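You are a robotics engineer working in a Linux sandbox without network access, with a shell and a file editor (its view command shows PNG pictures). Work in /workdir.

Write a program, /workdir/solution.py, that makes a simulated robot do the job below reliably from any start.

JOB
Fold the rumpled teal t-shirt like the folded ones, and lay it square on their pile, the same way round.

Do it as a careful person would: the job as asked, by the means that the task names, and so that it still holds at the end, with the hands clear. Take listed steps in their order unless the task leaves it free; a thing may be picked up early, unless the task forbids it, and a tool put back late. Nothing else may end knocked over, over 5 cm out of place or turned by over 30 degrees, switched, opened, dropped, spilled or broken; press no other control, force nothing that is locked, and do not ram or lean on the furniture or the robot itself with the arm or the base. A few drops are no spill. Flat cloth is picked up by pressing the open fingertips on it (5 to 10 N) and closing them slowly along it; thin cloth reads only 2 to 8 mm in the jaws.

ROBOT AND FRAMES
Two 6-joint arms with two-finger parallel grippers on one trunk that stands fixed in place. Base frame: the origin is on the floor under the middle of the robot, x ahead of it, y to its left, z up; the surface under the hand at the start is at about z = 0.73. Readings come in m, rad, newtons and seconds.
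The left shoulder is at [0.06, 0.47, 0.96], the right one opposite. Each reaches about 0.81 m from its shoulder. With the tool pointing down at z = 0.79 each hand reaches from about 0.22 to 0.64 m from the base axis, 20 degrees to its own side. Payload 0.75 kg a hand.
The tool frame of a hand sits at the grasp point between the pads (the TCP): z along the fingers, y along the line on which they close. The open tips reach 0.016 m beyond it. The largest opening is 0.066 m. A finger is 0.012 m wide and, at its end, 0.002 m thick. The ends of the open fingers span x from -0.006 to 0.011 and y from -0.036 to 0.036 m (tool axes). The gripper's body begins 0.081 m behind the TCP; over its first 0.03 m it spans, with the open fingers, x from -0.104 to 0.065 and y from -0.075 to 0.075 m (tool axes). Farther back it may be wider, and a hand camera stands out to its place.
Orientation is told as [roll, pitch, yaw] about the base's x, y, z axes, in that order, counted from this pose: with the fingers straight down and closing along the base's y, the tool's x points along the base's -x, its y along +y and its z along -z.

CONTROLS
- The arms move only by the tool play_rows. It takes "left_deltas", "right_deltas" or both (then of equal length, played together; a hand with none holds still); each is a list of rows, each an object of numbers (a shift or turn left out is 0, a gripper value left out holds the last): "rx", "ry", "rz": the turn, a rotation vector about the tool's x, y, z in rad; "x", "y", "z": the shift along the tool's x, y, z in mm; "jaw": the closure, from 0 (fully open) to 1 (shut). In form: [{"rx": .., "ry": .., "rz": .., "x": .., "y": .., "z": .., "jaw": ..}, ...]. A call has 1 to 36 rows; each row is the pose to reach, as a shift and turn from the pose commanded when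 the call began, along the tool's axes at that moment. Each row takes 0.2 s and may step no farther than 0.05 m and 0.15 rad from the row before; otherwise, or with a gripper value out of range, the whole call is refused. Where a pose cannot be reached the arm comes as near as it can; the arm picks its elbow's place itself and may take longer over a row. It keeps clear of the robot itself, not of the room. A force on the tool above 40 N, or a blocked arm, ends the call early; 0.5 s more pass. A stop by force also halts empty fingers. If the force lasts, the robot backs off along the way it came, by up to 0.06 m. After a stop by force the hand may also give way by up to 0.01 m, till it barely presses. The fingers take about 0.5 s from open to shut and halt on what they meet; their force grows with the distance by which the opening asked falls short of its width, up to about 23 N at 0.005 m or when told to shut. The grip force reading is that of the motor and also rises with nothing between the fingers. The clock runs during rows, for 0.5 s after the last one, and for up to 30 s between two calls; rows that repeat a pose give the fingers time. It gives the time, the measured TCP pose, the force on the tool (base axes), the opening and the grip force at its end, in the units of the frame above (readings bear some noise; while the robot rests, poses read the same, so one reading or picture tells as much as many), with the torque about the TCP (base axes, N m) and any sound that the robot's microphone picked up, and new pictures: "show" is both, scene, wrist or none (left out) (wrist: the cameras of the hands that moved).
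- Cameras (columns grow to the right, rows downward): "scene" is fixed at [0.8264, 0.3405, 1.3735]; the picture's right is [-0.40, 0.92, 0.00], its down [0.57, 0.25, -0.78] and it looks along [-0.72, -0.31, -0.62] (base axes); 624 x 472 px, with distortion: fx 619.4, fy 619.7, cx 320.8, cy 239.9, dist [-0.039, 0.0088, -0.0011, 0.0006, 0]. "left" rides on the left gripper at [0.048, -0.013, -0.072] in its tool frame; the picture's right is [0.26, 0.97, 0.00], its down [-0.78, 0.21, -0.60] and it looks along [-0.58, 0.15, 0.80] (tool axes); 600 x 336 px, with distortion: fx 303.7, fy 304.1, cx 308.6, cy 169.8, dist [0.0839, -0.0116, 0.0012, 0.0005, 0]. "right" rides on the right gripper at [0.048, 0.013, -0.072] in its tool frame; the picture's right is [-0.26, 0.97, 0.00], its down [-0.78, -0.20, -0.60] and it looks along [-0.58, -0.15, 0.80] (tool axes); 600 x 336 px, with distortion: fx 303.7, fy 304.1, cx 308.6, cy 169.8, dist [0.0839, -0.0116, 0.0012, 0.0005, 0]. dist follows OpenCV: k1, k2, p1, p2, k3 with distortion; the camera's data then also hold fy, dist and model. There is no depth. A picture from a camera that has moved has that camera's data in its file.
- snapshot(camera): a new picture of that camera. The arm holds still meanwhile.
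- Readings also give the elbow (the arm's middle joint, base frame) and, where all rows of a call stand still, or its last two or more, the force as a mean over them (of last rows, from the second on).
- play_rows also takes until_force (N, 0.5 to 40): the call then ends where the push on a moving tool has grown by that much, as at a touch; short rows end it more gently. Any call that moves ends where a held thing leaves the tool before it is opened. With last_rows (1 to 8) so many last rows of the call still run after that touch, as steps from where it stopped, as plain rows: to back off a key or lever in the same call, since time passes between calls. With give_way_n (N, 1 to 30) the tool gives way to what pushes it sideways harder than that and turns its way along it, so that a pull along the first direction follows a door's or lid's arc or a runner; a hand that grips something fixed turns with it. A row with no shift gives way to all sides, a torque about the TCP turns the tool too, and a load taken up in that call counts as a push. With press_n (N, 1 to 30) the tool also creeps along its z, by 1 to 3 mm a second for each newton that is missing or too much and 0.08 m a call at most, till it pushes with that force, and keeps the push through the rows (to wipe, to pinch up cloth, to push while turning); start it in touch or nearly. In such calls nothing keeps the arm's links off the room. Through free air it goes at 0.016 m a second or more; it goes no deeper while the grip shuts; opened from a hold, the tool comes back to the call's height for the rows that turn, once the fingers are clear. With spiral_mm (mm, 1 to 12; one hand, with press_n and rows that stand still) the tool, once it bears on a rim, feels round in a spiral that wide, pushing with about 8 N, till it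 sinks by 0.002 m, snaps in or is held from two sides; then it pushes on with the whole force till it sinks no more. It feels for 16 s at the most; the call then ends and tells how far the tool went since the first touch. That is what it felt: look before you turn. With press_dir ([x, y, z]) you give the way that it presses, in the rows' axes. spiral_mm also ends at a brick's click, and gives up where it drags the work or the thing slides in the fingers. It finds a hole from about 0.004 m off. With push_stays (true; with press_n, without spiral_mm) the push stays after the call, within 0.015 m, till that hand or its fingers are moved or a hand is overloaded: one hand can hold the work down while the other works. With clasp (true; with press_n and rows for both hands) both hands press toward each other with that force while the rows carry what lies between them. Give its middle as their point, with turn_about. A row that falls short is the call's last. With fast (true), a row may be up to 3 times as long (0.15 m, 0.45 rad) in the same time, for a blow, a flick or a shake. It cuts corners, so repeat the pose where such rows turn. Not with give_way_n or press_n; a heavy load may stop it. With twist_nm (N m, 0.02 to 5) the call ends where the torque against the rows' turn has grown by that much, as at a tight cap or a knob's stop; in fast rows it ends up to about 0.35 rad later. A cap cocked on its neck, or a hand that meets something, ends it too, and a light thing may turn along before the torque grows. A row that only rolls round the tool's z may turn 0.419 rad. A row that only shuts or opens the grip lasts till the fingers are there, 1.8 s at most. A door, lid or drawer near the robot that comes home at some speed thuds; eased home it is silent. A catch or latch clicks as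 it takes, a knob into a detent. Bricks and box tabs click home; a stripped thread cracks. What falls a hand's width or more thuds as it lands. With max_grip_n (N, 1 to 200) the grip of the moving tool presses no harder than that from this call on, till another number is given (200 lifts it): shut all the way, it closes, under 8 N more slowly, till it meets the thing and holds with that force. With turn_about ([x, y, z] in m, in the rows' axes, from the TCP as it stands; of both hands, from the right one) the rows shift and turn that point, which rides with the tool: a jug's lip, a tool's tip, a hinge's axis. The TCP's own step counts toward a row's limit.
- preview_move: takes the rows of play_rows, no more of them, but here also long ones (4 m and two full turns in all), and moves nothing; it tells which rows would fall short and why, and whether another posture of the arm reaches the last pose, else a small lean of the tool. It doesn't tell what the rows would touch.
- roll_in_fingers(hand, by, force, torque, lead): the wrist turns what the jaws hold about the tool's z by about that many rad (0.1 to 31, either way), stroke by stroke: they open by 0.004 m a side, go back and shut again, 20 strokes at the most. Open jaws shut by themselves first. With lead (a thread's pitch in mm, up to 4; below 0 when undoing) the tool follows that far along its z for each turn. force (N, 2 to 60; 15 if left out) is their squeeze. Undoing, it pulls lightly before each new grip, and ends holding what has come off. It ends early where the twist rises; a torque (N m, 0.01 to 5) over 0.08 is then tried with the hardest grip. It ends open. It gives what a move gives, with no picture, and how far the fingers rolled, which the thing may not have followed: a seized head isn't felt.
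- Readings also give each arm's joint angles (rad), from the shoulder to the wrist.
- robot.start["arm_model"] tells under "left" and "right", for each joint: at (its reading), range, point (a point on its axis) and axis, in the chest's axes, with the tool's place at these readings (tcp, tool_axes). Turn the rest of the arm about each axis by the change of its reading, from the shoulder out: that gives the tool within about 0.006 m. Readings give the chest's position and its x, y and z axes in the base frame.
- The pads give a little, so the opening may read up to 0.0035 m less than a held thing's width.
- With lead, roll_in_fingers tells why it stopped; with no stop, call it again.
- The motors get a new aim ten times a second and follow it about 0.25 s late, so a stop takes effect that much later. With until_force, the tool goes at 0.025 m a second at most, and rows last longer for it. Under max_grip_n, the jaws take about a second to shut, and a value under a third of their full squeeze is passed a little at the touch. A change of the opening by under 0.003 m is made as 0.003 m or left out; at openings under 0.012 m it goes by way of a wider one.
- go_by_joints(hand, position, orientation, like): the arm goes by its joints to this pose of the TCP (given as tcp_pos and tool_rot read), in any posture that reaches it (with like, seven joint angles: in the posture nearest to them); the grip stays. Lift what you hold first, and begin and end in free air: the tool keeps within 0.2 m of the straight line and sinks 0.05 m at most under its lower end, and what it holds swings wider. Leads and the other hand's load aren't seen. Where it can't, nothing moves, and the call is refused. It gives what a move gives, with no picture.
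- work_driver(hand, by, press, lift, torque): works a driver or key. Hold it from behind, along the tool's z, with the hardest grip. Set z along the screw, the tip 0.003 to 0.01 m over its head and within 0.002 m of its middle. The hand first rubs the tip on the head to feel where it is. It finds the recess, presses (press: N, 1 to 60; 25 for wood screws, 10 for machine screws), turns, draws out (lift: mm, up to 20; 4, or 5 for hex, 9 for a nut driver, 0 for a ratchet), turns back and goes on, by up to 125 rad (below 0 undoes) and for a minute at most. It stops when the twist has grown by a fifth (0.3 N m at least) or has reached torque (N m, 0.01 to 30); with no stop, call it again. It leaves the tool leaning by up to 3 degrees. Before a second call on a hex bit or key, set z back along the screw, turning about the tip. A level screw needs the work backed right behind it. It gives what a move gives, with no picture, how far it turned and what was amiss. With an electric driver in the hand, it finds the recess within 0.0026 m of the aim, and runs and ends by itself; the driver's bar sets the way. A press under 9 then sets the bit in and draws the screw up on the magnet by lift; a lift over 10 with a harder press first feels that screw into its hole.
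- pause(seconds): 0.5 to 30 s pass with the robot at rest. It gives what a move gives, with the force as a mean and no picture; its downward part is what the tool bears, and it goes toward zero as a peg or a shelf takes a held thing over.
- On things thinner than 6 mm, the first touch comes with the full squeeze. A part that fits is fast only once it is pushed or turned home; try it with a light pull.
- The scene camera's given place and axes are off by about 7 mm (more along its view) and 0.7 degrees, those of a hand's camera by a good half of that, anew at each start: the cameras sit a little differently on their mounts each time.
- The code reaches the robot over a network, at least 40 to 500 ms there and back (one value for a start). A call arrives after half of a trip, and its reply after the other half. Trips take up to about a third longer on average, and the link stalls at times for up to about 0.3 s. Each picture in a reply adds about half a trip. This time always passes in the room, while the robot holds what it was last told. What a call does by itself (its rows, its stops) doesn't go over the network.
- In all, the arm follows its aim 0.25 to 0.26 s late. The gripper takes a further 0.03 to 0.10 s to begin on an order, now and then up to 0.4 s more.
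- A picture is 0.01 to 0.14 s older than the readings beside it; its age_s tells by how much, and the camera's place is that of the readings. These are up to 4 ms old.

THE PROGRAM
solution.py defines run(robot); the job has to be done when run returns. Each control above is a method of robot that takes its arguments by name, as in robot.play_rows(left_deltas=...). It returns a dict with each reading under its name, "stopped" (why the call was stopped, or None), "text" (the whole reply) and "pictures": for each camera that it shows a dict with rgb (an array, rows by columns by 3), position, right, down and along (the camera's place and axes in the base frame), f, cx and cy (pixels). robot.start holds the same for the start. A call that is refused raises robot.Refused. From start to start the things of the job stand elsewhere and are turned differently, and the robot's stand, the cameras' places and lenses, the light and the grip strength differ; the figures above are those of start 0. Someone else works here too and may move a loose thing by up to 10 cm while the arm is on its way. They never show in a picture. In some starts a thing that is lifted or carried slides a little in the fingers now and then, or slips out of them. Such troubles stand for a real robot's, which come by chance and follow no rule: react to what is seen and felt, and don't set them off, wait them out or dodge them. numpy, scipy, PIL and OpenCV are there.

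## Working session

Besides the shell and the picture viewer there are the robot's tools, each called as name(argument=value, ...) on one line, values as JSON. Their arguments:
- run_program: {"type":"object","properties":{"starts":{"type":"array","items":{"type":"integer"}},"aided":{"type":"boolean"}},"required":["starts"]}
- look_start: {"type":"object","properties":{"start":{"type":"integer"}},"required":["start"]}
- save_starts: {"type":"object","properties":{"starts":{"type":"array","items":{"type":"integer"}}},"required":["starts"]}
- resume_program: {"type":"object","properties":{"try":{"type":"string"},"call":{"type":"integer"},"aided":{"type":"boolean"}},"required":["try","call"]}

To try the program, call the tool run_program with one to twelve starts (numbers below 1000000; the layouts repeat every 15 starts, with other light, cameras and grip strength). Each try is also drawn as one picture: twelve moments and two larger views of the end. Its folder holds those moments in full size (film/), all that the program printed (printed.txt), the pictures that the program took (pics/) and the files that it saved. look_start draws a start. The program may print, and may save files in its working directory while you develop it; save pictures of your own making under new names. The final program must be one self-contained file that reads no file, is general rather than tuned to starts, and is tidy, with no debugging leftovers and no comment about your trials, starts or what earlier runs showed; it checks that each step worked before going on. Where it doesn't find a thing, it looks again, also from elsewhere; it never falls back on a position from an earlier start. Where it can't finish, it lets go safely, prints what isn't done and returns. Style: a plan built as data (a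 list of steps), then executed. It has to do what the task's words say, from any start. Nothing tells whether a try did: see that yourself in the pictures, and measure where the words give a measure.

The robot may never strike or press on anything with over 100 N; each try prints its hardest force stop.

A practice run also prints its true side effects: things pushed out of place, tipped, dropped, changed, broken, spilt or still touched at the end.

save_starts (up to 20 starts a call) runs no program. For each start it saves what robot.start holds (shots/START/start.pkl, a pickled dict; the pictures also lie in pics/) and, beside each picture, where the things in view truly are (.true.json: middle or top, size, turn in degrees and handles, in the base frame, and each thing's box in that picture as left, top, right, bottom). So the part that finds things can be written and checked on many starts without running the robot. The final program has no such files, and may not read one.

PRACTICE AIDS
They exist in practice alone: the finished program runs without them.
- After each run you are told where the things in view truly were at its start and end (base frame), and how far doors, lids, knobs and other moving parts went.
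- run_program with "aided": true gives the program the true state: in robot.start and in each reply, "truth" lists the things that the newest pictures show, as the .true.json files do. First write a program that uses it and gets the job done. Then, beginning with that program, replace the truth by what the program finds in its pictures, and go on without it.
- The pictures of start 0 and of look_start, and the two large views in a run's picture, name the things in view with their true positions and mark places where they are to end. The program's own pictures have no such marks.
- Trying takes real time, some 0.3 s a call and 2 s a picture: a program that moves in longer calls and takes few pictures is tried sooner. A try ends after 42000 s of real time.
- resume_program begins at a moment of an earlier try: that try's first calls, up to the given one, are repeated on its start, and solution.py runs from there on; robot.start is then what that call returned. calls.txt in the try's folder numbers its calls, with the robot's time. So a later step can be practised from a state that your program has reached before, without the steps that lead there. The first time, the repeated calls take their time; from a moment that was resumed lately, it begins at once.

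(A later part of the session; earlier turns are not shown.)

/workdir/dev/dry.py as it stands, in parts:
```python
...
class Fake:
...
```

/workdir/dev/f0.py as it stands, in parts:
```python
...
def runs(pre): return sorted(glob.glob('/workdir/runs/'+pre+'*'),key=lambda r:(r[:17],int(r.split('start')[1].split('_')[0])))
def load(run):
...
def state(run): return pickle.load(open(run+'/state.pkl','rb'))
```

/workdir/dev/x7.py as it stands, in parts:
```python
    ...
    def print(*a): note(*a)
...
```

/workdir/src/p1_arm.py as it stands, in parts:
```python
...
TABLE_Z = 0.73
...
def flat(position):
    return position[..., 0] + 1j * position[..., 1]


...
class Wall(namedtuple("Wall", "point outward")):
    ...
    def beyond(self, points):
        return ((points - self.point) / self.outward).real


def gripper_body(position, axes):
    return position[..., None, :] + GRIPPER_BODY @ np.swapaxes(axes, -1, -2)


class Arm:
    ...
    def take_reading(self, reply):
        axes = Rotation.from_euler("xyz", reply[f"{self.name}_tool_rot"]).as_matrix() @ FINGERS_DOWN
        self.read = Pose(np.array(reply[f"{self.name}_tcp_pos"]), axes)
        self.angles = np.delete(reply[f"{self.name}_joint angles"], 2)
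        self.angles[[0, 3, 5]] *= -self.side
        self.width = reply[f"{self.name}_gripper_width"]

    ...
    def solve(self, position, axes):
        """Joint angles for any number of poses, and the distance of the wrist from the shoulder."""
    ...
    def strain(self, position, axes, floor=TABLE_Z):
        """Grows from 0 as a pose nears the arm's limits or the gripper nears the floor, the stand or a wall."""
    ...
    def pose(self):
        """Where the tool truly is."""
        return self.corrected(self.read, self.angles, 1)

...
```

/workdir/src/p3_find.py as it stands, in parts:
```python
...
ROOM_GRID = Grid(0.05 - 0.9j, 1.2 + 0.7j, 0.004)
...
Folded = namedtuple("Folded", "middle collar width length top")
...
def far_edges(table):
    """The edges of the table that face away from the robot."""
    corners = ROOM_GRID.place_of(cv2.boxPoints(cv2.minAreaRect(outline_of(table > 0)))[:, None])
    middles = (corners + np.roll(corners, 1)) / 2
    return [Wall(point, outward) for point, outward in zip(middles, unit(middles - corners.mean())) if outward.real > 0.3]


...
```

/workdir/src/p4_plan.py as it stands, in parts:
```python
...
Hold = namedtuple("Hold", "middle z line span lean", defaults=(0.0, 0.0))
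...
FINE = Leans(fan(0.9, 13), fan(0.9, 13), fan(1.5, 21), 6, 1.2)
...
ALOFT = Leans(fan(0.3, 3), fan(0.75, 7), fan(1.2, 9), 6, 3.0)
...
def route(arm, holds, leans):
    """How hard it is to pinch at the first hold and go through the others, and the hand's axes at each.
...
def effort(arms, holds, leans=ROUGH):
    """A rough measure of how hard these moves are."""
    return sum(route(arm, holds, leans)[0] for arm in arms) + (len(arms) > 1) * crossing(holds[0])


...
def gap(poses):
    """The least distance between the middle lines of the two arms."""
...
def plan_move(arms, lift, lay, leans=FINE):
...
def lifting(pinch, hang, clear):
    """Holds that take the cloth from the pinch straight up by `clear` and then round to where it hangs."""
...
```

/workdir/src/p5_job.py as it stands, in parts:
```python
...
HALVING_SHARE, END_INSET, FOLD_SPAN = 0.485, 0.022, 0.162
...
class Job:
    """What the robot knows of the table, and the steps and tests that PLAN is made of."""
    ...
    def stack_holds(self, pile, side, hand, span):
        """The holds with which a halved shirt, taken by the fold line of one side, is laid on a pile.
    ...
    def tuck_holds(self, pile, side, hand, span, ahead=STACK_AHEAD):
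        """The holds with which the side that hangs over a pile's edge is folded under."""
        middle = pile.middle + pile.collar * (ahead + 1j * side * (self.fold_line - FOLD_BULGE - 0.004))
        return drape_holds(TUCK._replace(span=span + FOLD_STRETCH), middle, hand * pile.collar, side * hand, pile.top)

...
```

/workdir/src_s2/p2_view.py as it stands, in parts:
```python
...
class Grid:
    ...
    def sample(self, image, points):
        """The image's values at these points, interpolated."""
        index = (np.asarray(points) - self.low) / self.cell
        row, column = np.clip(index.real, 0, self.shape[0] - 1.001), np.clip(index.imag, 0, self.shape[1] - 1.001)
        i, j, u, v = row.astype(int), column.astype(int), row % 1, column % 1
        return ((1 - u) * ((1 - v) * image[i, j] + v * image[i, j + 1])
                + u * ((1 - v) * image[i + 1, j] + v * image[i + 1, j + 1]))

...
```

```bash
cd /workdir; python - <<'E'
import json,glob
d=json.load(open(glob.glob('/workdir/shots/*/pics/*scene*.true.json')[0])); 
for f in glob.glob('/workdir/shots/*/pics/*.true.json')[:60]:
    d=json.load(open(f)); d=d if isinstance(d,list) else d.get('things',d)
    for t in d:
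        if 'board' in t['name']: print(t); break
    else: continue
    break
E
cat > dev/g6.py <<'E'
exec(open('/workdir/dev/g1.py').read().split("T=[]")[0])
for r in [r for r in runs('011') if r[-3:] in sys.argv[1:]]:
    log,arms,views=load(r); S=state(r)
    f=Fake(globals(),log[0]); job=Job(f); job.table=S['table']; job.pile=job.home=H=Folded(*S['pile'])
    for a in job.arms: a.walls=far_edges(job.table)
    xs,ys=np.arange(0.32,0.53,0.02),np.arange(-0.02,-0.21,-0.02); M=(xs[:,None]+1j*ys).ravel()
    print(r[-3:],np.round(H.middle,2),round(np.degrees(np.angle(H.collar))))
    print('inside'); print((ROOM_GRID.sample(job.table,M).reshape(len(xs),-1)*100).round().astype(int))
    for t in (0,-15,-30):
        P=H._replace(middle=M,collar=H.collar*np.exp(1j*np.radians(t))+0*M)
        st=effort(job.arms,job.tuck_holds(P,1,-1,FOLD_SPAN)[-1:]+job.stack_holds(P,-1,-1,FOLD_SPAN)[::3],ALOFT)
        a=[sum(route(arm,[Hold(0.45+0.1j+0*M,TABLE_Z,-1+0*M,0.16)]+job.stack_holds(P,-1,-1,FOLD_SPAN)[k:k+1],ALOFT)[0] for arm in job.arms) for k in (0,3)]
        tk=[effort(job.arms,job.tuck_holds(P,1,h,FOLD_SPAN)[::-2],ALOFT) for h in (1,-1)]
        print('turn',t,' hang | final | tuck+1 | tuck-1'); 
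        for i,x in enumerate(xs): print('%.2f'%x,' | '.join(' '.join('%2d'%min(v,99) for v in A.reshape(len(xs),-1)[i]) for A in a+tk))
E
python dev/g6.py 109
```

```text
{'name': 'linen board', 'centre': [0.375, -0.305, 0.734], 'size': [0.21, 0.25, 0.008], 'yaw': -90.0, 'tilt': 0, 'foot_top_z': [0.73, 0.738]}
109 (0.8-0.36j) 46
inside
[[14 13 11 10  8  7  6  4  3  1]
 [15 14 13 11 10  8  7  6  4  3]
 [17 15 14 13 11 10  8  7  6  4]
 [18 17 15 14 13 11 10  8  7  6]
 [20 18 17 15 14 13 11 10  8  7]
 [21 20 18 17 15 14 13 11 10  8]
 [22 21 20 18 17 15 14 13 11 10]
 [24 22 21 20 18 17 15 14 13 11]
 [25 24 22 21 20 18 17 15 14 13]
 [27 25 24 22 21 20 18 17 15 14]
 [28 27 25 24 22 21 20 18 17 15]]
turn 0  hang | final | tuck+1 | tuck-1
0.32 99 99 99 99 99 99 99 99 99 99 | 99 99 99 99 99 99 99 99 99 99 | 20 20 20 20 20 20 20 21 22 22 | 69 37 32 37 67 93 99 99 99 99
0.34 99 99 99 99 99 99 99 99 99 99 | 99 99 99 99 99 99 99 99 99 99 |  2  2  2  2  2  2  2  3  3  5 | 73 37 19 28 55 84 99 99 99 99
0.36 99 99 99 99 99 99 99 99 99 99 | 99 99 99 99 99 99 99 99 99 99 |  0  0  0  0  0  1  1  2  2  7 | 99 67 29 41 60 93 99 99 99 99
0.38 99 99 99 99 99 99 99 99 99 99 | 99 99 99 99 99 99 99 99 99 99 |  0  0  0  1  1  1  2  2  5 16 | 99 91 61 54 70 99 99 99 99 99
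0.40 99 99 99 99 99 99 99 99 99 99 | 99 99 99 99 99 99 99 99 99 99 |  0  1  1  1  1  2  2  5 13 68 | 99 99 99 75 85 99 99 99 99 99
0.42 99 99 99 99 99 99 99 99 99 99 | 99 99 99 99 99 99 99 99 99 99 |  1  1  1  1  2  2  4 11 60 99 | 99 99 99 99 99 99 99 99 99 99
0.44 99 99 99 99 99 99 99 99 99 99 | 99 99 99 99 99 99 99 99 99 99 |  0  0  1  1  2  5 13 57 99 99 | 99 99 99 99 99 99 99 99 99 99
0.46 99 99 99 99 99 99 99 99 99 99 | 99 99 99 99 99 99 99 99 99 99 |  0  1  1  1  5 17 56 99 99 99 | 99 99 99 99 99 99 99 99 99 99
0.48 99 99 99 99 99 99 99 99 99 99 | 99 99 99 99 99 99 99 99 99 99 |  1  1  2  7 29 57 90 99 99 99 | 99 99 99 99 99 99 99 99 99 99
0.50 99 99 99 99 99 99 99 99 99 99 | 99 99 99 99 99 99 99 99 99 99 |  1  3 15 44 60 91 99 99 99 99 | 99 99 99 99 99 99 99 99 99 99
0.52 99 99 99 99 99 99 99 99 99 99 | 99 99 99 99 99 99 99 99 99 99 |  8 37 48 66 97 99 99 99 99 99 | 99 99 99 99 99 99 99 99 99 99
turn -15  hang | final | tuck+1 | tuck-1
0.32 99 99 99 99 99 99 99 99 99 99 | 99 99 99 99 99 99 99 99 99 99 |  9  9  9  9  9  9 10 11 23 61 | 48 20 14 14 15 40 60 92 99 99
0.34 99 99 99 99 99 99 99 99 99 99 | 99 99 99 99 99 99 99 99 99 99 |  1  1  1  1  1  1  2 12 47 72 | 52 33  8  5  8 36 59 95 99 99
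0.36 99 99 99 99 99 99 99 99 99 99 | 99 99 99 99 99 99 99 99 99 99 |  0  0  0  0  0  1  8 42 62 99 | 66 43 20  5 11 41 67 99 99 99
0.38 99 99 99 99 99 99 99 99 99 99 | 99 99 99 99 99 99 99 99 99 99 |  0  0  0  0  1  7 40 58 92 99 | 85 57 37 11 22 49 78 99 99 99
0.40 99 99 99 99 99 99 99 99 99 99 | 99 99 99 99 99 99 99 99 99 99 |  0  0  0  1  8 38 57 83 99 99 | 99 80 52 37 40 58 92 99 99 99
0.42 99 99 99 99 99 99 99 99 99 99 | 99 99 99 99 99 99 99 99 99 99 |  0  0  2 12 37 55 81 99 99 99 | 99 99 81 63 74 73 99 99 99 99
0.44 99 99 99 99 99 99 99 99 99 99 | 99 99 99 99 99 99 99 99 99 99 |  0  2 16 37 54 80 99 99 99 99 | 99 99 99 94 99 99 99 99 99 99
0.46 99 99 99 99 99 99 99 99 99 99 | 99 99 99 99 99 99 99 99 99 99 |  2 24 38 55 80 99 99 99 99 99 | 99 99 99 99 99 99 99 99 99 99
0.48 99 99 99 99 99 99 99 99 99 99 | 99 99 99 99 99 99 99 99 99 99 | 25 38 57 82 99 99 99 99 99 99 | 99 99 99 99 99 99 99 99 99 99
0.50 99 99 99 99 99 99 99 99 99 99 | 99 99 99 99 99 99 99 99 99 99 | 40 58 83 99 99 99 99 99 99 99 | 99 99 99 99 99 99 99 99 99 99
0.52 99 99 99 99 99 99 99 99 99 99 | 99 99 99 99 99 99 99 99 99 99 | 62 87 99 99 99 99 99 99 99 99 | 99 99 99 99 99 99 99 99 99 99
turn -30  hang | final | tuck+1 | tuck-1
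0.32 99 99 99 99 99 99 99 99 99 99 | 99 99 99 99 99 99 99 99 99 99 |  3  3  3  3  4 19 42 66 99 99 | 39 11  4  4  4  4  8 34 57 92
0.34 99 99 99 99 99 99 99 99 99 99 | 99 99 99 99 99 99 99 99 99 99 |  0  0  0  0  5 32 52 82 99 99 | 48 29  3  0  0  1  8 37 62 99
0.36 99 99 99 99 99 99 99 99 99 99 | 99 99 99 99 99 99 99 99 99 99 |  0  0  0  2 27 44 70 99 99 99 | 64 41 25  2  0  3 10 41 69 99
0.38 99 99 99 99 99 99 99 99 99 99 | 99 99 99 99 99 99 99 99 99 99 |  0  0  1 24 39 61 94 99 99 99 | 85 57 36 12  1  6 14 47 77 99
0.40 99 99 99 99 99 99 99 99 99 99 | 99 99 99 99 99 99 99 99 99 99 |  0  1 13 36 55 84 99 99 99 99 | 99 77 52 33  9  8 23 55 89 99
0.42 99 99 99 99 99 99 99 99 99 99 | 99 99 99 99 99 99 99 99 99 99 |  1 10 34 52 78 99 99 99 99 99 | 99 99 72 49 33  8  7 48 88 99
0.44 99 99 99 99 99 99 99 99 99 99 | 99 99 99 99 99 99 99 99 99 99 | 10 33 50 75 99 99 99 99 99 99 | 99 99 98 70 48 32 20 55 99 99
0.46 99 99 99 99 99 99 99 99 99 99 | 99 99 99 99 99 99 99 99 99 99 | 34 51 75 99 99 99 99 99 99 99 | 99 99 99 96 70 50 44 75 99 99
0.48 99 99 99 99 99 99 99 99 99 99 | 99 99 99 99 99 99 99 99 99 99 | 53 77 99 99 99 99 99 99 99 99 | 99 99 99 99 98 75 73 99 99 99
0.50 99 99 99 99 99 99 99 99 99 99 | 99 99 99 99 99 99 99 99 99 99 | 82 99 99 99 99 99 99 99 99 99 | 99 99 99 99 99 99 99 99 99 99
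0.52 99 99 99 99 99 99 99 99 99 99 | 99 99 99 99 99 99 99 99 99 99 | 99 99 99 99 99 99 99 99 99 99 | 99 99 99 99 99 99 99 99 99 99
```

```bash
cd /workdir; cat > dev/g6.py <<'E'
exec(open('/workdir/dev/g1.py').read().split("T=[]")[0])
for r in [r for r in runs('011') if r[-3:] in sys.argv[1:]]:
    log,arms,views=load(r); S=state(r)
    f=Fake(globals(),log[0]); job=Job(f); job.table=S['table']; job.pile=job.home=H=Folded(*S['pile'])
    for a in job.arms: a.walls=far_edges(job.table)
    pinch=Hold(0.43+0.1j,TABLE_Z,1j,0.162)
    for t in (0,-15,-30):
      print('turn',t)
      for m in (0.38-0.12j,0.40-0.1j,0.42-0.08j,0.42-0.12j,0.44-0.06j,0.44-0.1j,0.38-0.16j):
        P=H._replace(middle=m,collar=H.collar*np.exp(1j*np.radians(t))); holds=job.stack_holds(P,-1,-1,FOLD_SPAN)
        mv=plan_move(job.arms,lifting(pinch,holds[0],0.25),holds)
        print(m,'%.0f'%mv.cost,'route',[round(float(route(a,mv.holds,FINE)[0])) for a in job.arms],'strain',[[round(3*float(a.strain(*p[a]))) for p in mv.poses] for a in job.arms],'gap',np.round([gap(p) for p in mv.poses[-5:]],2),'wr %.3f'%job.arms[0].solve(*mv.poses[-1][job.arms[0]])[1], 'j6',np.round([a.solve(*mv.poses[k][a])[0][5] for a in job.arms for k in (0,-1)],1))
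E
python dev/g6.py 109
```

```text
turn 0
(0.38-0.12j) 221 route [219, 2] strain [[0, 0, 0, 0, 0, 0, 0, 0, 0, 4, 101], [0, 0, 0, 0, 0, 0, 0, 0, 0, 0, 0]] gap [0.18 0.18 0.18 0.17 0.17] wr 0.633 j6 [ 1.9  2.6  2.3 -0.4]
(0.4-0.1j) 86 route [75, 10] strain [[0, 0, 0, 0, 0, 0, 0, 0, 0, 1, 51], [0, 0, 0, 0, 0, 0, 0, 2, 5, 0, 0]] gap [0.18 0.18 0.18 0.17 0.17] wr 0.602 j6 [ 2.1 -1.8  2.3  0. ]
(0.42-0.08j) 107 route [41, 66] strain [[0, 0, 0, 0, 0, 0, 0, 0, 0, 0, 18], [0, 0, 0, 0, 0, 0, 0, 14, 14, 7, 5]] gap [0.18 0.18 0.16 0.15 0.17] wr 0.591 j6 [ 2.  -2.   2.  -0.6]
(0.42-0.12j) 173 route [160, 13] strain [[0, 0, 0, 0, 0, 0, 0, 0, 0, 7, 129], [1, 0, 0, 0, 0, 0, 0, 2, 5, 0, 0]] gap [0.18 0.18 0.18 0.17 0.17] wr 0.645 j6 [ 2.  -1.5  2.6  0.1]
(0.44-0.06j) 216 route [26, 190] strain [[0, 0, 0, 0, 0, 0, 0, 0, 0, 0, 21], [0, 0, 0, 0, 0, 0, 0, 29, 35, 28, 6]] gap [0.18 0.18 0.16 0.16 0.15] wr 0.593 j6 [ 2.  -2.1  2.8  0.8]
(0.44-0.1j) 196 route [126, 70] strain [[0, 0, 0, 0, 0, 0, 0, 0, 0, 9, 111], [0, 0, 0, 0, 0, 0, 0, 15, 18, 6, 6]] gap [0.18 0.18 0.16 0.16 0.15] wr 0.639 j6 [ 2.  -1.3  2.  -0.7]
(0.38-0.16j) 274 route [273, 1] strain [[0, 0, 0, 0, 0, 0, 0, 0, 0, 97, 152], [0, 0, 0, 0, 0, 0, 0, 0, 0, 0, 0]] gap [0.18 0.18 0.18 0.18 0.17] wr 0.653 j6 [ 2.1 -1.6  2.3 -0.3]
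turn -15
(0.38-0.12j) 28 route [27, 1] strain [[0, 0, 0, 0, 0, 0, 0, 0, 1, 20], [0, 0, 0, 0, 0, 0, 0, 0, 0, 0]] gap [0.18 0.18 0.18 0.18 0.18] wr 0.592 j6 [ 2.1 -2.   2.3 -0.3]
(0.4-0.1j) 13 route [11, 2] strain [[0, 0, 0, 0, 0, 0, 0, 0, 1, 7], [0, 0, 0, 0, 0, 0, 0, 0, 0, 0]] gap [0.18 0.18 0.18 0.18 0.17] wr 0.584 j6 [ 2.  -1.8  2.3 -0.3]
(0.42-0.08j) 23 route [7, 16] strain [[0, 0, 0, 0, 0, 0, 0, 0, 0, 2], [0, 0, 0, 0, 0, 0, 7, 1, 1, 1]] gap [0.18 0.18 0.18 0.18 0.17] wr 0.585 j6 [ 1.9 -1.1  2.1 -0.1]
(0.42-0.12j) 69 route [67, 2] strain [[0, 0, 0, 0, 0, 0, 0, 0, 0, 44], [0, 0, 0, 0, 0, 0, 1, 0, 0, 0]] gap [0.18 0.18 0.18 0.18 0.17] wr 0.599 j6 [ 2.  -1.2  2.3 -0.3]
(0.44-0.06j) 87 route [4, 84] strain [[0, 0, 0, 0, 0, 0, 0, 0, 0, 1], [0, 0, 0, 0, 0, 0, 19, 4, 5, 8]] gap [0.18 0.18 0.18 0.18 0.18] wr 0.573 j6 [ 1.8 -2.6  2.3 -0.7]
(0.44-0.1j) 56 route [30, 26] strain [[0, 0, 0, 0, 0, 0, 0, 0, 0, 25], [0, 0, 0, 0, 0, 0, 8, 3, 4, 3]] gap [0.18 0.18 0.18 0.18 0.17] wr 0.594 j6 [ 1.9 -1.9  2.1 -0. ]
(0.38-0.16j) 132 route [132, 1] strain [[0, 0, 0, 0, 0, 0, 0, 0, 13, 113], [0, 0, 0, 0, 0, 0, 0, 0, 0, 0]] gap [0.18 0.18 0.18 0.18 0.18] wr 0.635 j6 [ 2.1 -1.3  2.3 -0.4]
turn -30
(0.38-0.12j) 8 route [7, 1] strain [[0, 0, 0, 0, 0, 0, 0, 0, 0, 2], [0, 0, 0, 0, 0, 0, 0, 0, 0, 0]] gap [0.18 0.18 0.18 0.18 0.18] wr 0.584 j6 [ 2.  -1.   2.3 -0. ]
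(0.4-0.1j) 4 route [3, 1] strain [[0, 0, 0, 0, 0, 0, 0, 0, 0, 1], [0, 0, 0, 0, 0, 0, 0, 0, 0, 0]] gap [0.18 0.18 0.18 0.18 0.18] wr 0.578 j6 [ 1.6 -2.9  2.3 -0. ]
(0.42-0.08j) 6 route [1, 5] strain [[0, 0, 0, 0, 0, 0, 0, 0, 0, 0], [0, 0, 0, 0, 0, 0, 3, 0, 0, 0]] gap [0.18 0.18 0.18 0.18 0.18] wr 0.576 j6 [ 1.7 -2.4  2.3 -0.1]
(0.42-0.12j) 11 route [10, 1] strain [[0, 0, 0, 0, 0, 0, 0, 0, 0, 8], [0, 0, 0, 0, 0, 0, 0, 0, 0, 0]] gap [0.18 0.18 0.18 0.18 0.18] wr 0.581 j6 [ 1.8 -2.5  2.3 -0.2]
(0.44-0.06j) 26 route [1, 25] strain [[0, 0, 0, 0, 0, 0, 0, 0, 0, 0], [0, 0, 0, 0, 0, 0, 18, 0, 0, 0]] gap [0.18 0.18 0.18 0.18 0.18] wr 0.576 j6 [ 1.7 -1.9  2.  -0.5]
(0.44-0.1j) 11 route [4, 7] strain [[0, 0, 0, 0, 0, 0, 0, 0, 0, 3], [0, 0, 0, 0, 0, 0, 5, 0, 0, 0]] gap [0.18 0.18 0.18 0.18 0.18] wr 0.579 j6 [ 1.7 -2.6  2.3  0. ]
(0.38-0.16j) 48 route [48, 0] strain [[0, 0, 0, 0, 0, 0, 0, 0, 3, 39], [0, 0, 0, 0, 0, 0, 0, 0, 0, 0]] gap [0.18 0.18 0.18 0.18 0.18] wr 0.598 j6 [ 2.  -1.1  2.3 -0.1]
```

```bash
cd /workdir; for f in runs/0{11,12,13,14,15,16,17,18,19,20,23}*/notes.txt; do echo -n "${f:5:12} "; grep -A1 -E "^(shake_out|lay_flat)" $f | grep cost | head -4 | sed 's/ *cost//' | tr '\n' '|' | cut -c1-220; echo; done | grep "\[" | head -70
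```

```text
018_start105  3.5 [0.41+0.13j 0.32+0.2j ] [146.  72.]| 14.9 [0.52+0.16j 0.29+0.24j] [63. 42.]| 82.6 [0.28+0.24j 0.27+0.22j] [40. 48.]| 82.2 [0.28+0.23j 0.27+0.22j] [40. 48.]|
018_start107  0.4 [0.32-0.02j 0.31-0.05j] [114.  96.]| 5.1 [0.52-0.02j 0.23+0.04j] [118.  78.]| 0.2 [0.37-0.04j 0.31-0.05j] [102.  96.]| 97.3 [0.41+0.13j 0.63-0.04j] [-25.  78.]|
018_start111  0.3 [0.4 +0.01j 0.27-0.05j] [105.  90.]| 2.3 [0.5 -0.04j 0.24+0.03j] [92. 78.]| 211.0 [0.46-0.24j 0.24+0.03j] [-176.   78.]| 215.7 [0.46-0.24j 0.24+0.03j] [-176.   78.]|
018_start113  2.3 [0.35+0.19j 0.29+0.08j] [137.  84.]| 2.7 [0.5 +0.07j 0.24+0.03j] [97. 78.]| 1.0 [0.46+0.15j 0.29+0.08j] [16. 84.]| 0.4 [0.37+0.1j  0.31+0.06j] [104.  84.]|
018_start115  0.3 [0.42+0.09j 0.31-0.j  ] [100.  90.]| 25.7 [0.53+0.01j 0.27+0.01j] [80. 96.]| 26.7 [0.27+0.01j 0.27-0.02j] [88. 84.]| 30.0 [0.27+0.02j 0.67+0.04j] [90. 96.]|
018_start116  0.4 [0.37+0.02j 0.31+0.06j] [68. 84.]| 28.4 [0.56+0.01j 0.27-0.j  ] [ 79. 102.]| 28.1 [0.27+0.j   0.27-0.02j] [95. 84.]| 27.6 [0.27+0.j   0.67+0.04j] [91. 96.]|
020_start105  3.9 [0.41+0.13j 0.32+0.2j ] [146.  72.]| 3.4 [0.39+0.24j 0.34+0.17j] [48. 78.]| 3.4 [0.39+0.24j 0.34+0.17j] [48. 78.]| 2.2 [0.36+0.19j 0.34+0.17j] [69. 78.]|
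020_start107  0.5 [0.32-0.02j 0.31-0.05j] [114.  96.]| 0.3 [0.53-0.16j 0.29-0.02j] [114.  90.]| 0.5 [0.46-0.23j 0.31-0.08j] [139.  96.]|
020_start111  0.3 [0.4 +0.j   0.31-0.05j] [105.  96.]| 0.7 [0.5 -0.25j 0.31-0.05j] [128.  96.]| 15.6 [0.46-0.31j 0.31-0.07j] [148.  96.]| 9.6 [0.45-0.31j 0.31-0.05j] [145.  96.]|
020_start113  2.7 [0.35+0.19j 0.29+0.06j] [137.  90.]| 0.5 [0.48+0.23j 0.29+0.06j] [54. 90.]| 0.5 [0.46+0.25j 0.31+0.09j] [47. 84.]| 0.6 [0.46+0.25j 0.31+0.06j] [42. 84.]|
020_start115  0.4 [0.42+0.09j 0.31-0.j  ] [100.  90.]|
020_start116  0.3 [0.37+0.02j 0.31+0.06j] [68. 84.]| 0.9 [0.53+0.22j 0.32+0.06j] [44. 84.]| 1.2 [0.47+0.23j 0.32+0.06j] [34. 84.]|
023_start105  6.8 [0.41+0.13j 0.32+0.2j ] [146.  72.]| 4.8 [0.56+0.16j 0.32+0.22j] [72. 60.]|
023_start106  0.8 [0.43+0.14j 0.29+0.03j] [114.  90.]| 1.1 [0.53+0.04j 0.27+0.03j] [89. 84.]|
023_start107  0.5 [0.32-0.02j 0.31-0.05j] [114.  96.]| 1.2 [0.51+0.01j 0.26-0.j  ] [80. 90.]|
023_start111  0.3 [0.4 +0.01j 0.31-0.05j] [106.  96.]| 1.2 [0.53-0.01j 0.26-0.j  ] [97. 90.]|
023_start113  2.8 [0.35+0.19j 0.31+0.09j] [136.  84.]| 1.2 [0.53+0.08j 0.26+0.06j] [74. 90.]|
023_start115  0.4 [0.42+0.09j 0.31-0.j  ] [100.  90.]| 1.3 [0.54+0.02j 0.31-0.02j] [81. 90.]|grep: runs/011*/notes.txt: No such file or directory
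grep: runs/012*/notes.txt: No such file or directory
grep: runs/013*/notes.txt: No such file or directory
grep: runs/014*/notes.txt: No such file or directory
grep: runs/015*/notes.txt: No such file or directory
grep: runs/016*/notes.txt: No such file or directory
grep: runs/017*/notes.txt: No such file or directory
```

```bash
cd /workdir; python - <<'E'
exec(open('/workdir/dev/f0.py').read())
for r,ks in (('029',(11,20,23)),):
    log,arms,views=load(runs(r)[0]); P=Folded(0.396-0.153j,np.exp(-0.1j),0.189,0.229,0.78)
    for k in ks:
        for a in arms:
            a.take_reading(log[k]); p=a.pose(); b=gripper_body(*p); i=b[:,2].argmin()
            print(k,a.name,'tip',p.position+0.016*p.axes[:,2],'z',p.axes[:,2],'x',p.axes[:,0],'lowest',b[i],'beyond %.3f'%beyond(P,flat(b[i])),'wrist %.3f'%a.solve(*a.read)[1],a.angles)
E
```

```text
11 left tip [ 0.294 -0.238  0.799] z [ 0.034 -0.84  -0.542] x [-0.605 -0.449  0.658] lowest [ 0.33  -0.101  0.767] beyond -0.043 wrist 0.576 [-1.152  1.136  0.824 -1.007  0.393 -1.33 ]
11 right tip [ 0.458 -0.258  0.796] z [-0.298  0.418 -0.858] x [-0.952 -0.059  0.302] lowest [ 0.471 -0.331  0.822] beyond 0.075 wrist 0.479 [ 0.274  0.679  1.515  0.506  1.206 -0.016]
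20 left tip [ 0.309 -0.086  0.784] z [ 0.323 -0.044 -0.945] x [-0.941  0.089 -0.326] lowest [ 0.297 -0.029  0.836] beyond 0.019 wrist 0.577 [-1.241  1.012  0.822  0.304  1.192 -1.281]
20 right tip [ 0.468 -0.104  0.784] z [-0.124  0.034 -0.992] x [-0.987  0.096  0.127] lowest [ 0.469 -0.161  0.838] beyond -0.041 wrist 0.565 [0.707 0.942 0.935 0.079 1.337 0.738]
23 left tip [ 0.307 -0.087  0.804] z [ 0.318 -0.147 -0.937] x [-0.948 -0.055 -0.313] lowest [ 0.289 -0.025  0.848] beyond 0.023 wrist 0.557 [-1.232  0.89   0.998  0.284  1.04  -1.424]
23 right tip [ 0.471 -0.104  0.8  ] z [-0.151  0.001 -0.988] x [-0.984  0.096  0.151] lowest [ 0.485 -0.049  0.854] beyond 0.018 wrist 0.578 [0.705 0.984 0.801 0.068 1.471 0.749]
```

```bash
cd /workdir; python - <<'E'
import json,glob,numpy as np,pickle
out={}
for r in sorted(glob.glob('runs/0*/log.pkl')):
    s=int(r.split('start')[1].split('/')[0].split('_')[0])
    if s in out or r[5:8] not in ('003','004','005','006','007','008','011'): continue
    log=pickle.load(open(r,'rb')); tr={}
    for o in log[:12]:
        for x in o.get('truth',[]): tr.setdefault(x['name'],x)
    if 'linen board' in tr and 'folded orange t-shirt' in tr: out[s]=tr
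for d in glob.glob('shots/*'):
    s=int(d.split('/')[1]); tr={}
    for f in glob.glob(d+'/pics/*.true.json'):
        j=json.load(open(f)); j=j if isinstance(j,list) else j.get('things',j)
        for x in j: tr.setdefault(x['name'],x)
    if s not in out and 'linen board' in tr and 'folded orange t-shirt' in tr: out[s]=tr
for s in sorted(out,key=lambda s:(s%15,s)):
    tr=out[s]; b=tr['linen board']; c=1j*np.exp(1j*np.radians(b['yaw'])); m=complex(*b['centre'][:2])
    print(s%15,s,np.round(m,2),round(np.degrees(np.angle(c))),b['size'],*[(n.split()[1],np.round((complex(*x['centre'][:2])-m)/c,3),x['yaw']-b['yaw'],x.get('size')) for n,x in tr.items() if 'folded' in n])
E
```

```text
0 0 (0.77-0.23j) 48 [0.21, 0.25, 0.008] ('orange', np.complex128(-0.005-0.005j), 2.0, [0.189, 0.229, 0.021]) ('yellow', np.complex128(0.008+0.002j), -1.0, [0.189, 0.229, 0.021])
0 105 (0.77-0.23j) 48 [0.21, 0.25, 0.008] ('orange', np.complex128(-0.005-0.005j), 2.0, [0.189, 0.229, 0.021]) ('yellow', np.complex128(0.008+0.002j), -1.0, [0.189, 0.229, 0.021])
1 1 (0.43-0.36j) -2 [0.21, 0.25, 0.008] ('orange', np.complex128(-0.005-0.004j), 1.0, [0.189, 0.229, 0.021]) ('yellow', np.complex128(0.005-0.003j), -2.0, [0.189, 0.229, 0.021])
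1 106 (0.43-0.36j) -2 [0.21, 0.25, 0.008] ('orange', np.complex128(-0.005-0.005j), 1.0, [0.189, 0.229, 0.021]) ('yellow', np.complex128(0.005-0.003j), -2.0, [0.189, 0.229, 0.021])
2 2 (0.38-0.5j) 0 [0.21, 0.25, 0.008] ('orange', np.complex128(-0.005-0.005j), 1.0, [0.189, 0.229, 0.021]) ('yellow', np.complex128(0.005-0.001j), -1.0, [0.189, 0.229, 0.021])
2 17 (0.38-0.5j) 0 [0.21, 0.25, 0.008] ('orange', np.complex128(-0.005-0.005j), 1.0, [0.189, 0.229, 0.021]) ('yellow', np.complex128(0.005-0j), -1.0, [0.189, 0.229, 0.021])
2 32 (0.38-0.5j) 0 [0.21, 0.25, 0.008] ('yellow', np.complex128(0.005-0.001j), -1.0, [0.189, 0.229, 0.021]) ('orange', np.complex128(-0.005-0.005j), 1.0, [0.189, 0.229, 0.021])
2 47 (0.38-0.5j) 0 [0.21, 0.25, 0.008] ('orange', np.complex128(-0.005-0.005j), 1.0, [0.189, 0.229, 0.021]) ('yellow', np.complex128(0.005-0.001j), -1.0, [0.189, 0.229, 0.021])
2 62 (0.38-0.5j) 0 [0.21, 0.25, 0.008] ('orange', np.complex128(-0.005-0.005j), 1.0, [0.189, 0.229, 0.021]) ('yellow', np.complex128(0.005-0.001j), -1.0, [0.189, 0.229, 0.021])
2 77 (0.38-0.5j) 0 [0.21, 0.25, 0.008] ('orange', np.complex128(-0.005-0.005j), 1.0, [0.189, 0.229, 0.021]) ('yellow', np.complex128(0.005-0j), -1.0, [0.189, 0.229, 0.021])
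2 107 (0.38-0.5j) 0 [0.21, 0.25, 0.008] ('orange', np.complex128(-0.005-0.005j), 1.0, [0.189, 0.229, 0.021]) ('yellow', np.complex128(0.005-0j), -1.0, [0.189, 0.229, 0.021])
3 3 (0.41-0.51j) 0 [0.21, 0.25, 0.008] ('orange', np.complex128(-0.005-0.005j), 1.0, [0.189, 0.229, 0.021]) ('yellow', np.complex128(0.005-0.001j), -1.0, [0.189, 0.229, 0.021])
3 108 (0.41-0.51j) 0 [0.21, 0.25, 0.008] ('orange', np.complex128(-0.005-0.005j), 1.0, [0.189, 0.229, 0.021]) ('yellow', np.complex128(0.005-0.001j), -1.0, [0.189, 0.229, 0.021])
4 4 (0.79-0.35j) 44 [0.21, 0.25, 0.008] ('orange', np.complex128(-0.006-0.004j), 1.0, [0.189, 0.229, 0.021]) ('yellow', np.complex128(0.004-0.001j), -2.0, [0.189, 0.229, 0.021])
4 109 (0.79-0.35j) 44 [0.21, 0.25, 0.008] ('orange', np.complex128(-0.006-0.004j), 1.0, [0.189, 0.229, 0.021]) ('yellow', np.complex128(0.004-0.001j), -2.0, [0.189, 0.229, 0.021])
5 5 (0.38-0.51j) 1 [0.21, 0.25, 0.008] ('orange', np.complex128(-0.005-0.005j), 1.0, [0.189, 0.229, 0.021]) ('yellow', np.complex128(0.005-0j), -2.0, [0.189, 0.229, 0.021])
5 110 (0.38-0.51j) 1 [0.21, 0.25, 0.008] ('orange', np.complex128(-0.005-0.005j), 1.0, [0.189, 0.229, 0.021]) ('yellow', np.complex128(0.005-0j), -2.0, [0.189, 0.229, 0.021])
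6 6 (0.39-0.51j) -2 [0.21, 0.25, 0.008] ('orange', np.complex128(-0.005-0.005j), 1.0, [0.189, 0.229, 0.021]) ('yellow', np.complex128(0.005-0.003j), -2.0, [0.189, 0.229, 0.021])
6 111 (0.39-0.51j) -2 [0.21, 0.25, 0.008] ('orange', np.complex128(-0.005-0.004j), 1.0, [0.189, 0.229, 0.021]) ('yellow', np.complex128(0.005-0.002j), -2.0, [0.189, 0.229, 0.021])
7 7 (0.78-0.37j) 46 [0.21, 0.25, 0.008] ('orange', np.complex128(-0.005-0.005j), 1.0, [0.189, 0.229, 0.021]) ('yellow', np.complex128(0.005-0.001j), -2.0, [0.189, 0.229, 0.021])
7 112 (0.78-0.37j) 46 [0.21, 0.25, 0.008] ('orange', np.complex128(-0.005-0.005j), 1.0, [0.189, 0.229, 0.021]) ('yellow', np.complex128(0.005-0.001j), -2.0, [0.189, 0.229, 0.021])
8 8 (0.38-0.3j) 0 [0.21, 0.25, 0.008] ('orange', np.complex128(-0.005-0.005j), 1.0, [0.189, 0.229, 0.021]) ('yellow', np.complex128(0.005-0j), -1.0, [0.189, 0.229, 0.021])
8 113 (0.38-0.3j) 0 [0.21, 0.25, 0.008] ('orange', np.complex128(-0.005-0.005j), 1.0, [0.189, 0.229, 0.021]) ('yellow', np.complex128(0.005-0j), -1.0, [0.189, 0.229, 0.021])
9 114 (0.38-0.5j) -5 [0.21, 0.25, 0.008] ('orange', np.complex128(-0.006-0.005j), 1.0, [0.189, 0.229, 0.021]) ('yellow', np.complex128(0.004-0.005j), -1.0, [0.189, 0.229, 0.021])
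10 10 (0.48-0.41j) -4 [0.21, 0.25, 0.008] ('orange', np.complex128(-0.005-0.004j), 1.0, [0.189, 0.229, 0.021]) ('yellow', np.complex128(0.005-0.004j), -1.0, [0.189, 0.229, 0.021])
10 115 (0.48-0.41j) -4 [0.21, 0.25, 0.008] ('orange', np.complex128(-0.005-0.004j), 1.0, [0.189, 0.229, 0.021]) ('yellow', np.complex128(0.005-0.004j), -1.0, [0.189, 0.229, 0.021])
11 11 (0.45-0.31j) -2 [0.21, 0.25, 0.008] ('orange', np.complex128(-0.006-0.004j), 1.0, [0.189, 0.229, 0.021]) ('yellow', np.complex128(0.004-0.003j), -2.0, [0.189, 0.229, 0.021])
11 116 (0.45-0.31j) -3 [0.21, 0.25, 0.008] ('orange', np.complex128(-0.006-0.004j), 2.0, [0.189, 0.229, 0.021]) ('yellow', np.complex128(0.004-0.003j), -1.0, [0.189, 0.229, 0.021])
12 12 (0.38-0.51j) -1 [0.21, 0.25, 0.008] ('orange', np.complex128(-0.005-0.005j), 1.0, [0.189, 0.229, 0.021]) ('yellow', np.complex128(0.005-0.002j), -2.0, [0.189, 0.229, 0.021])
13 13 (0.38-0.3j) -1 [0.21, 0.25, 0.008] ('orange', np.complex128(-0.005-0.005j), 1.0, [0.189, 0.229, 0.021]) ('yellow', np.complex128(0.005-0.002j), -1.0, [0.189, 0.229, 0.021])
14 14 (0.43-0.56j) -1 [0.21, 0.25, 0.008] ('orange', np.complex128(-0.005-0.004j), 1.0, [0.189, 0.229, 0.021]) ('yellow', np.complex128(0.005-0.001j), -2.0, [0.189, 0.229, 0.021])
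```

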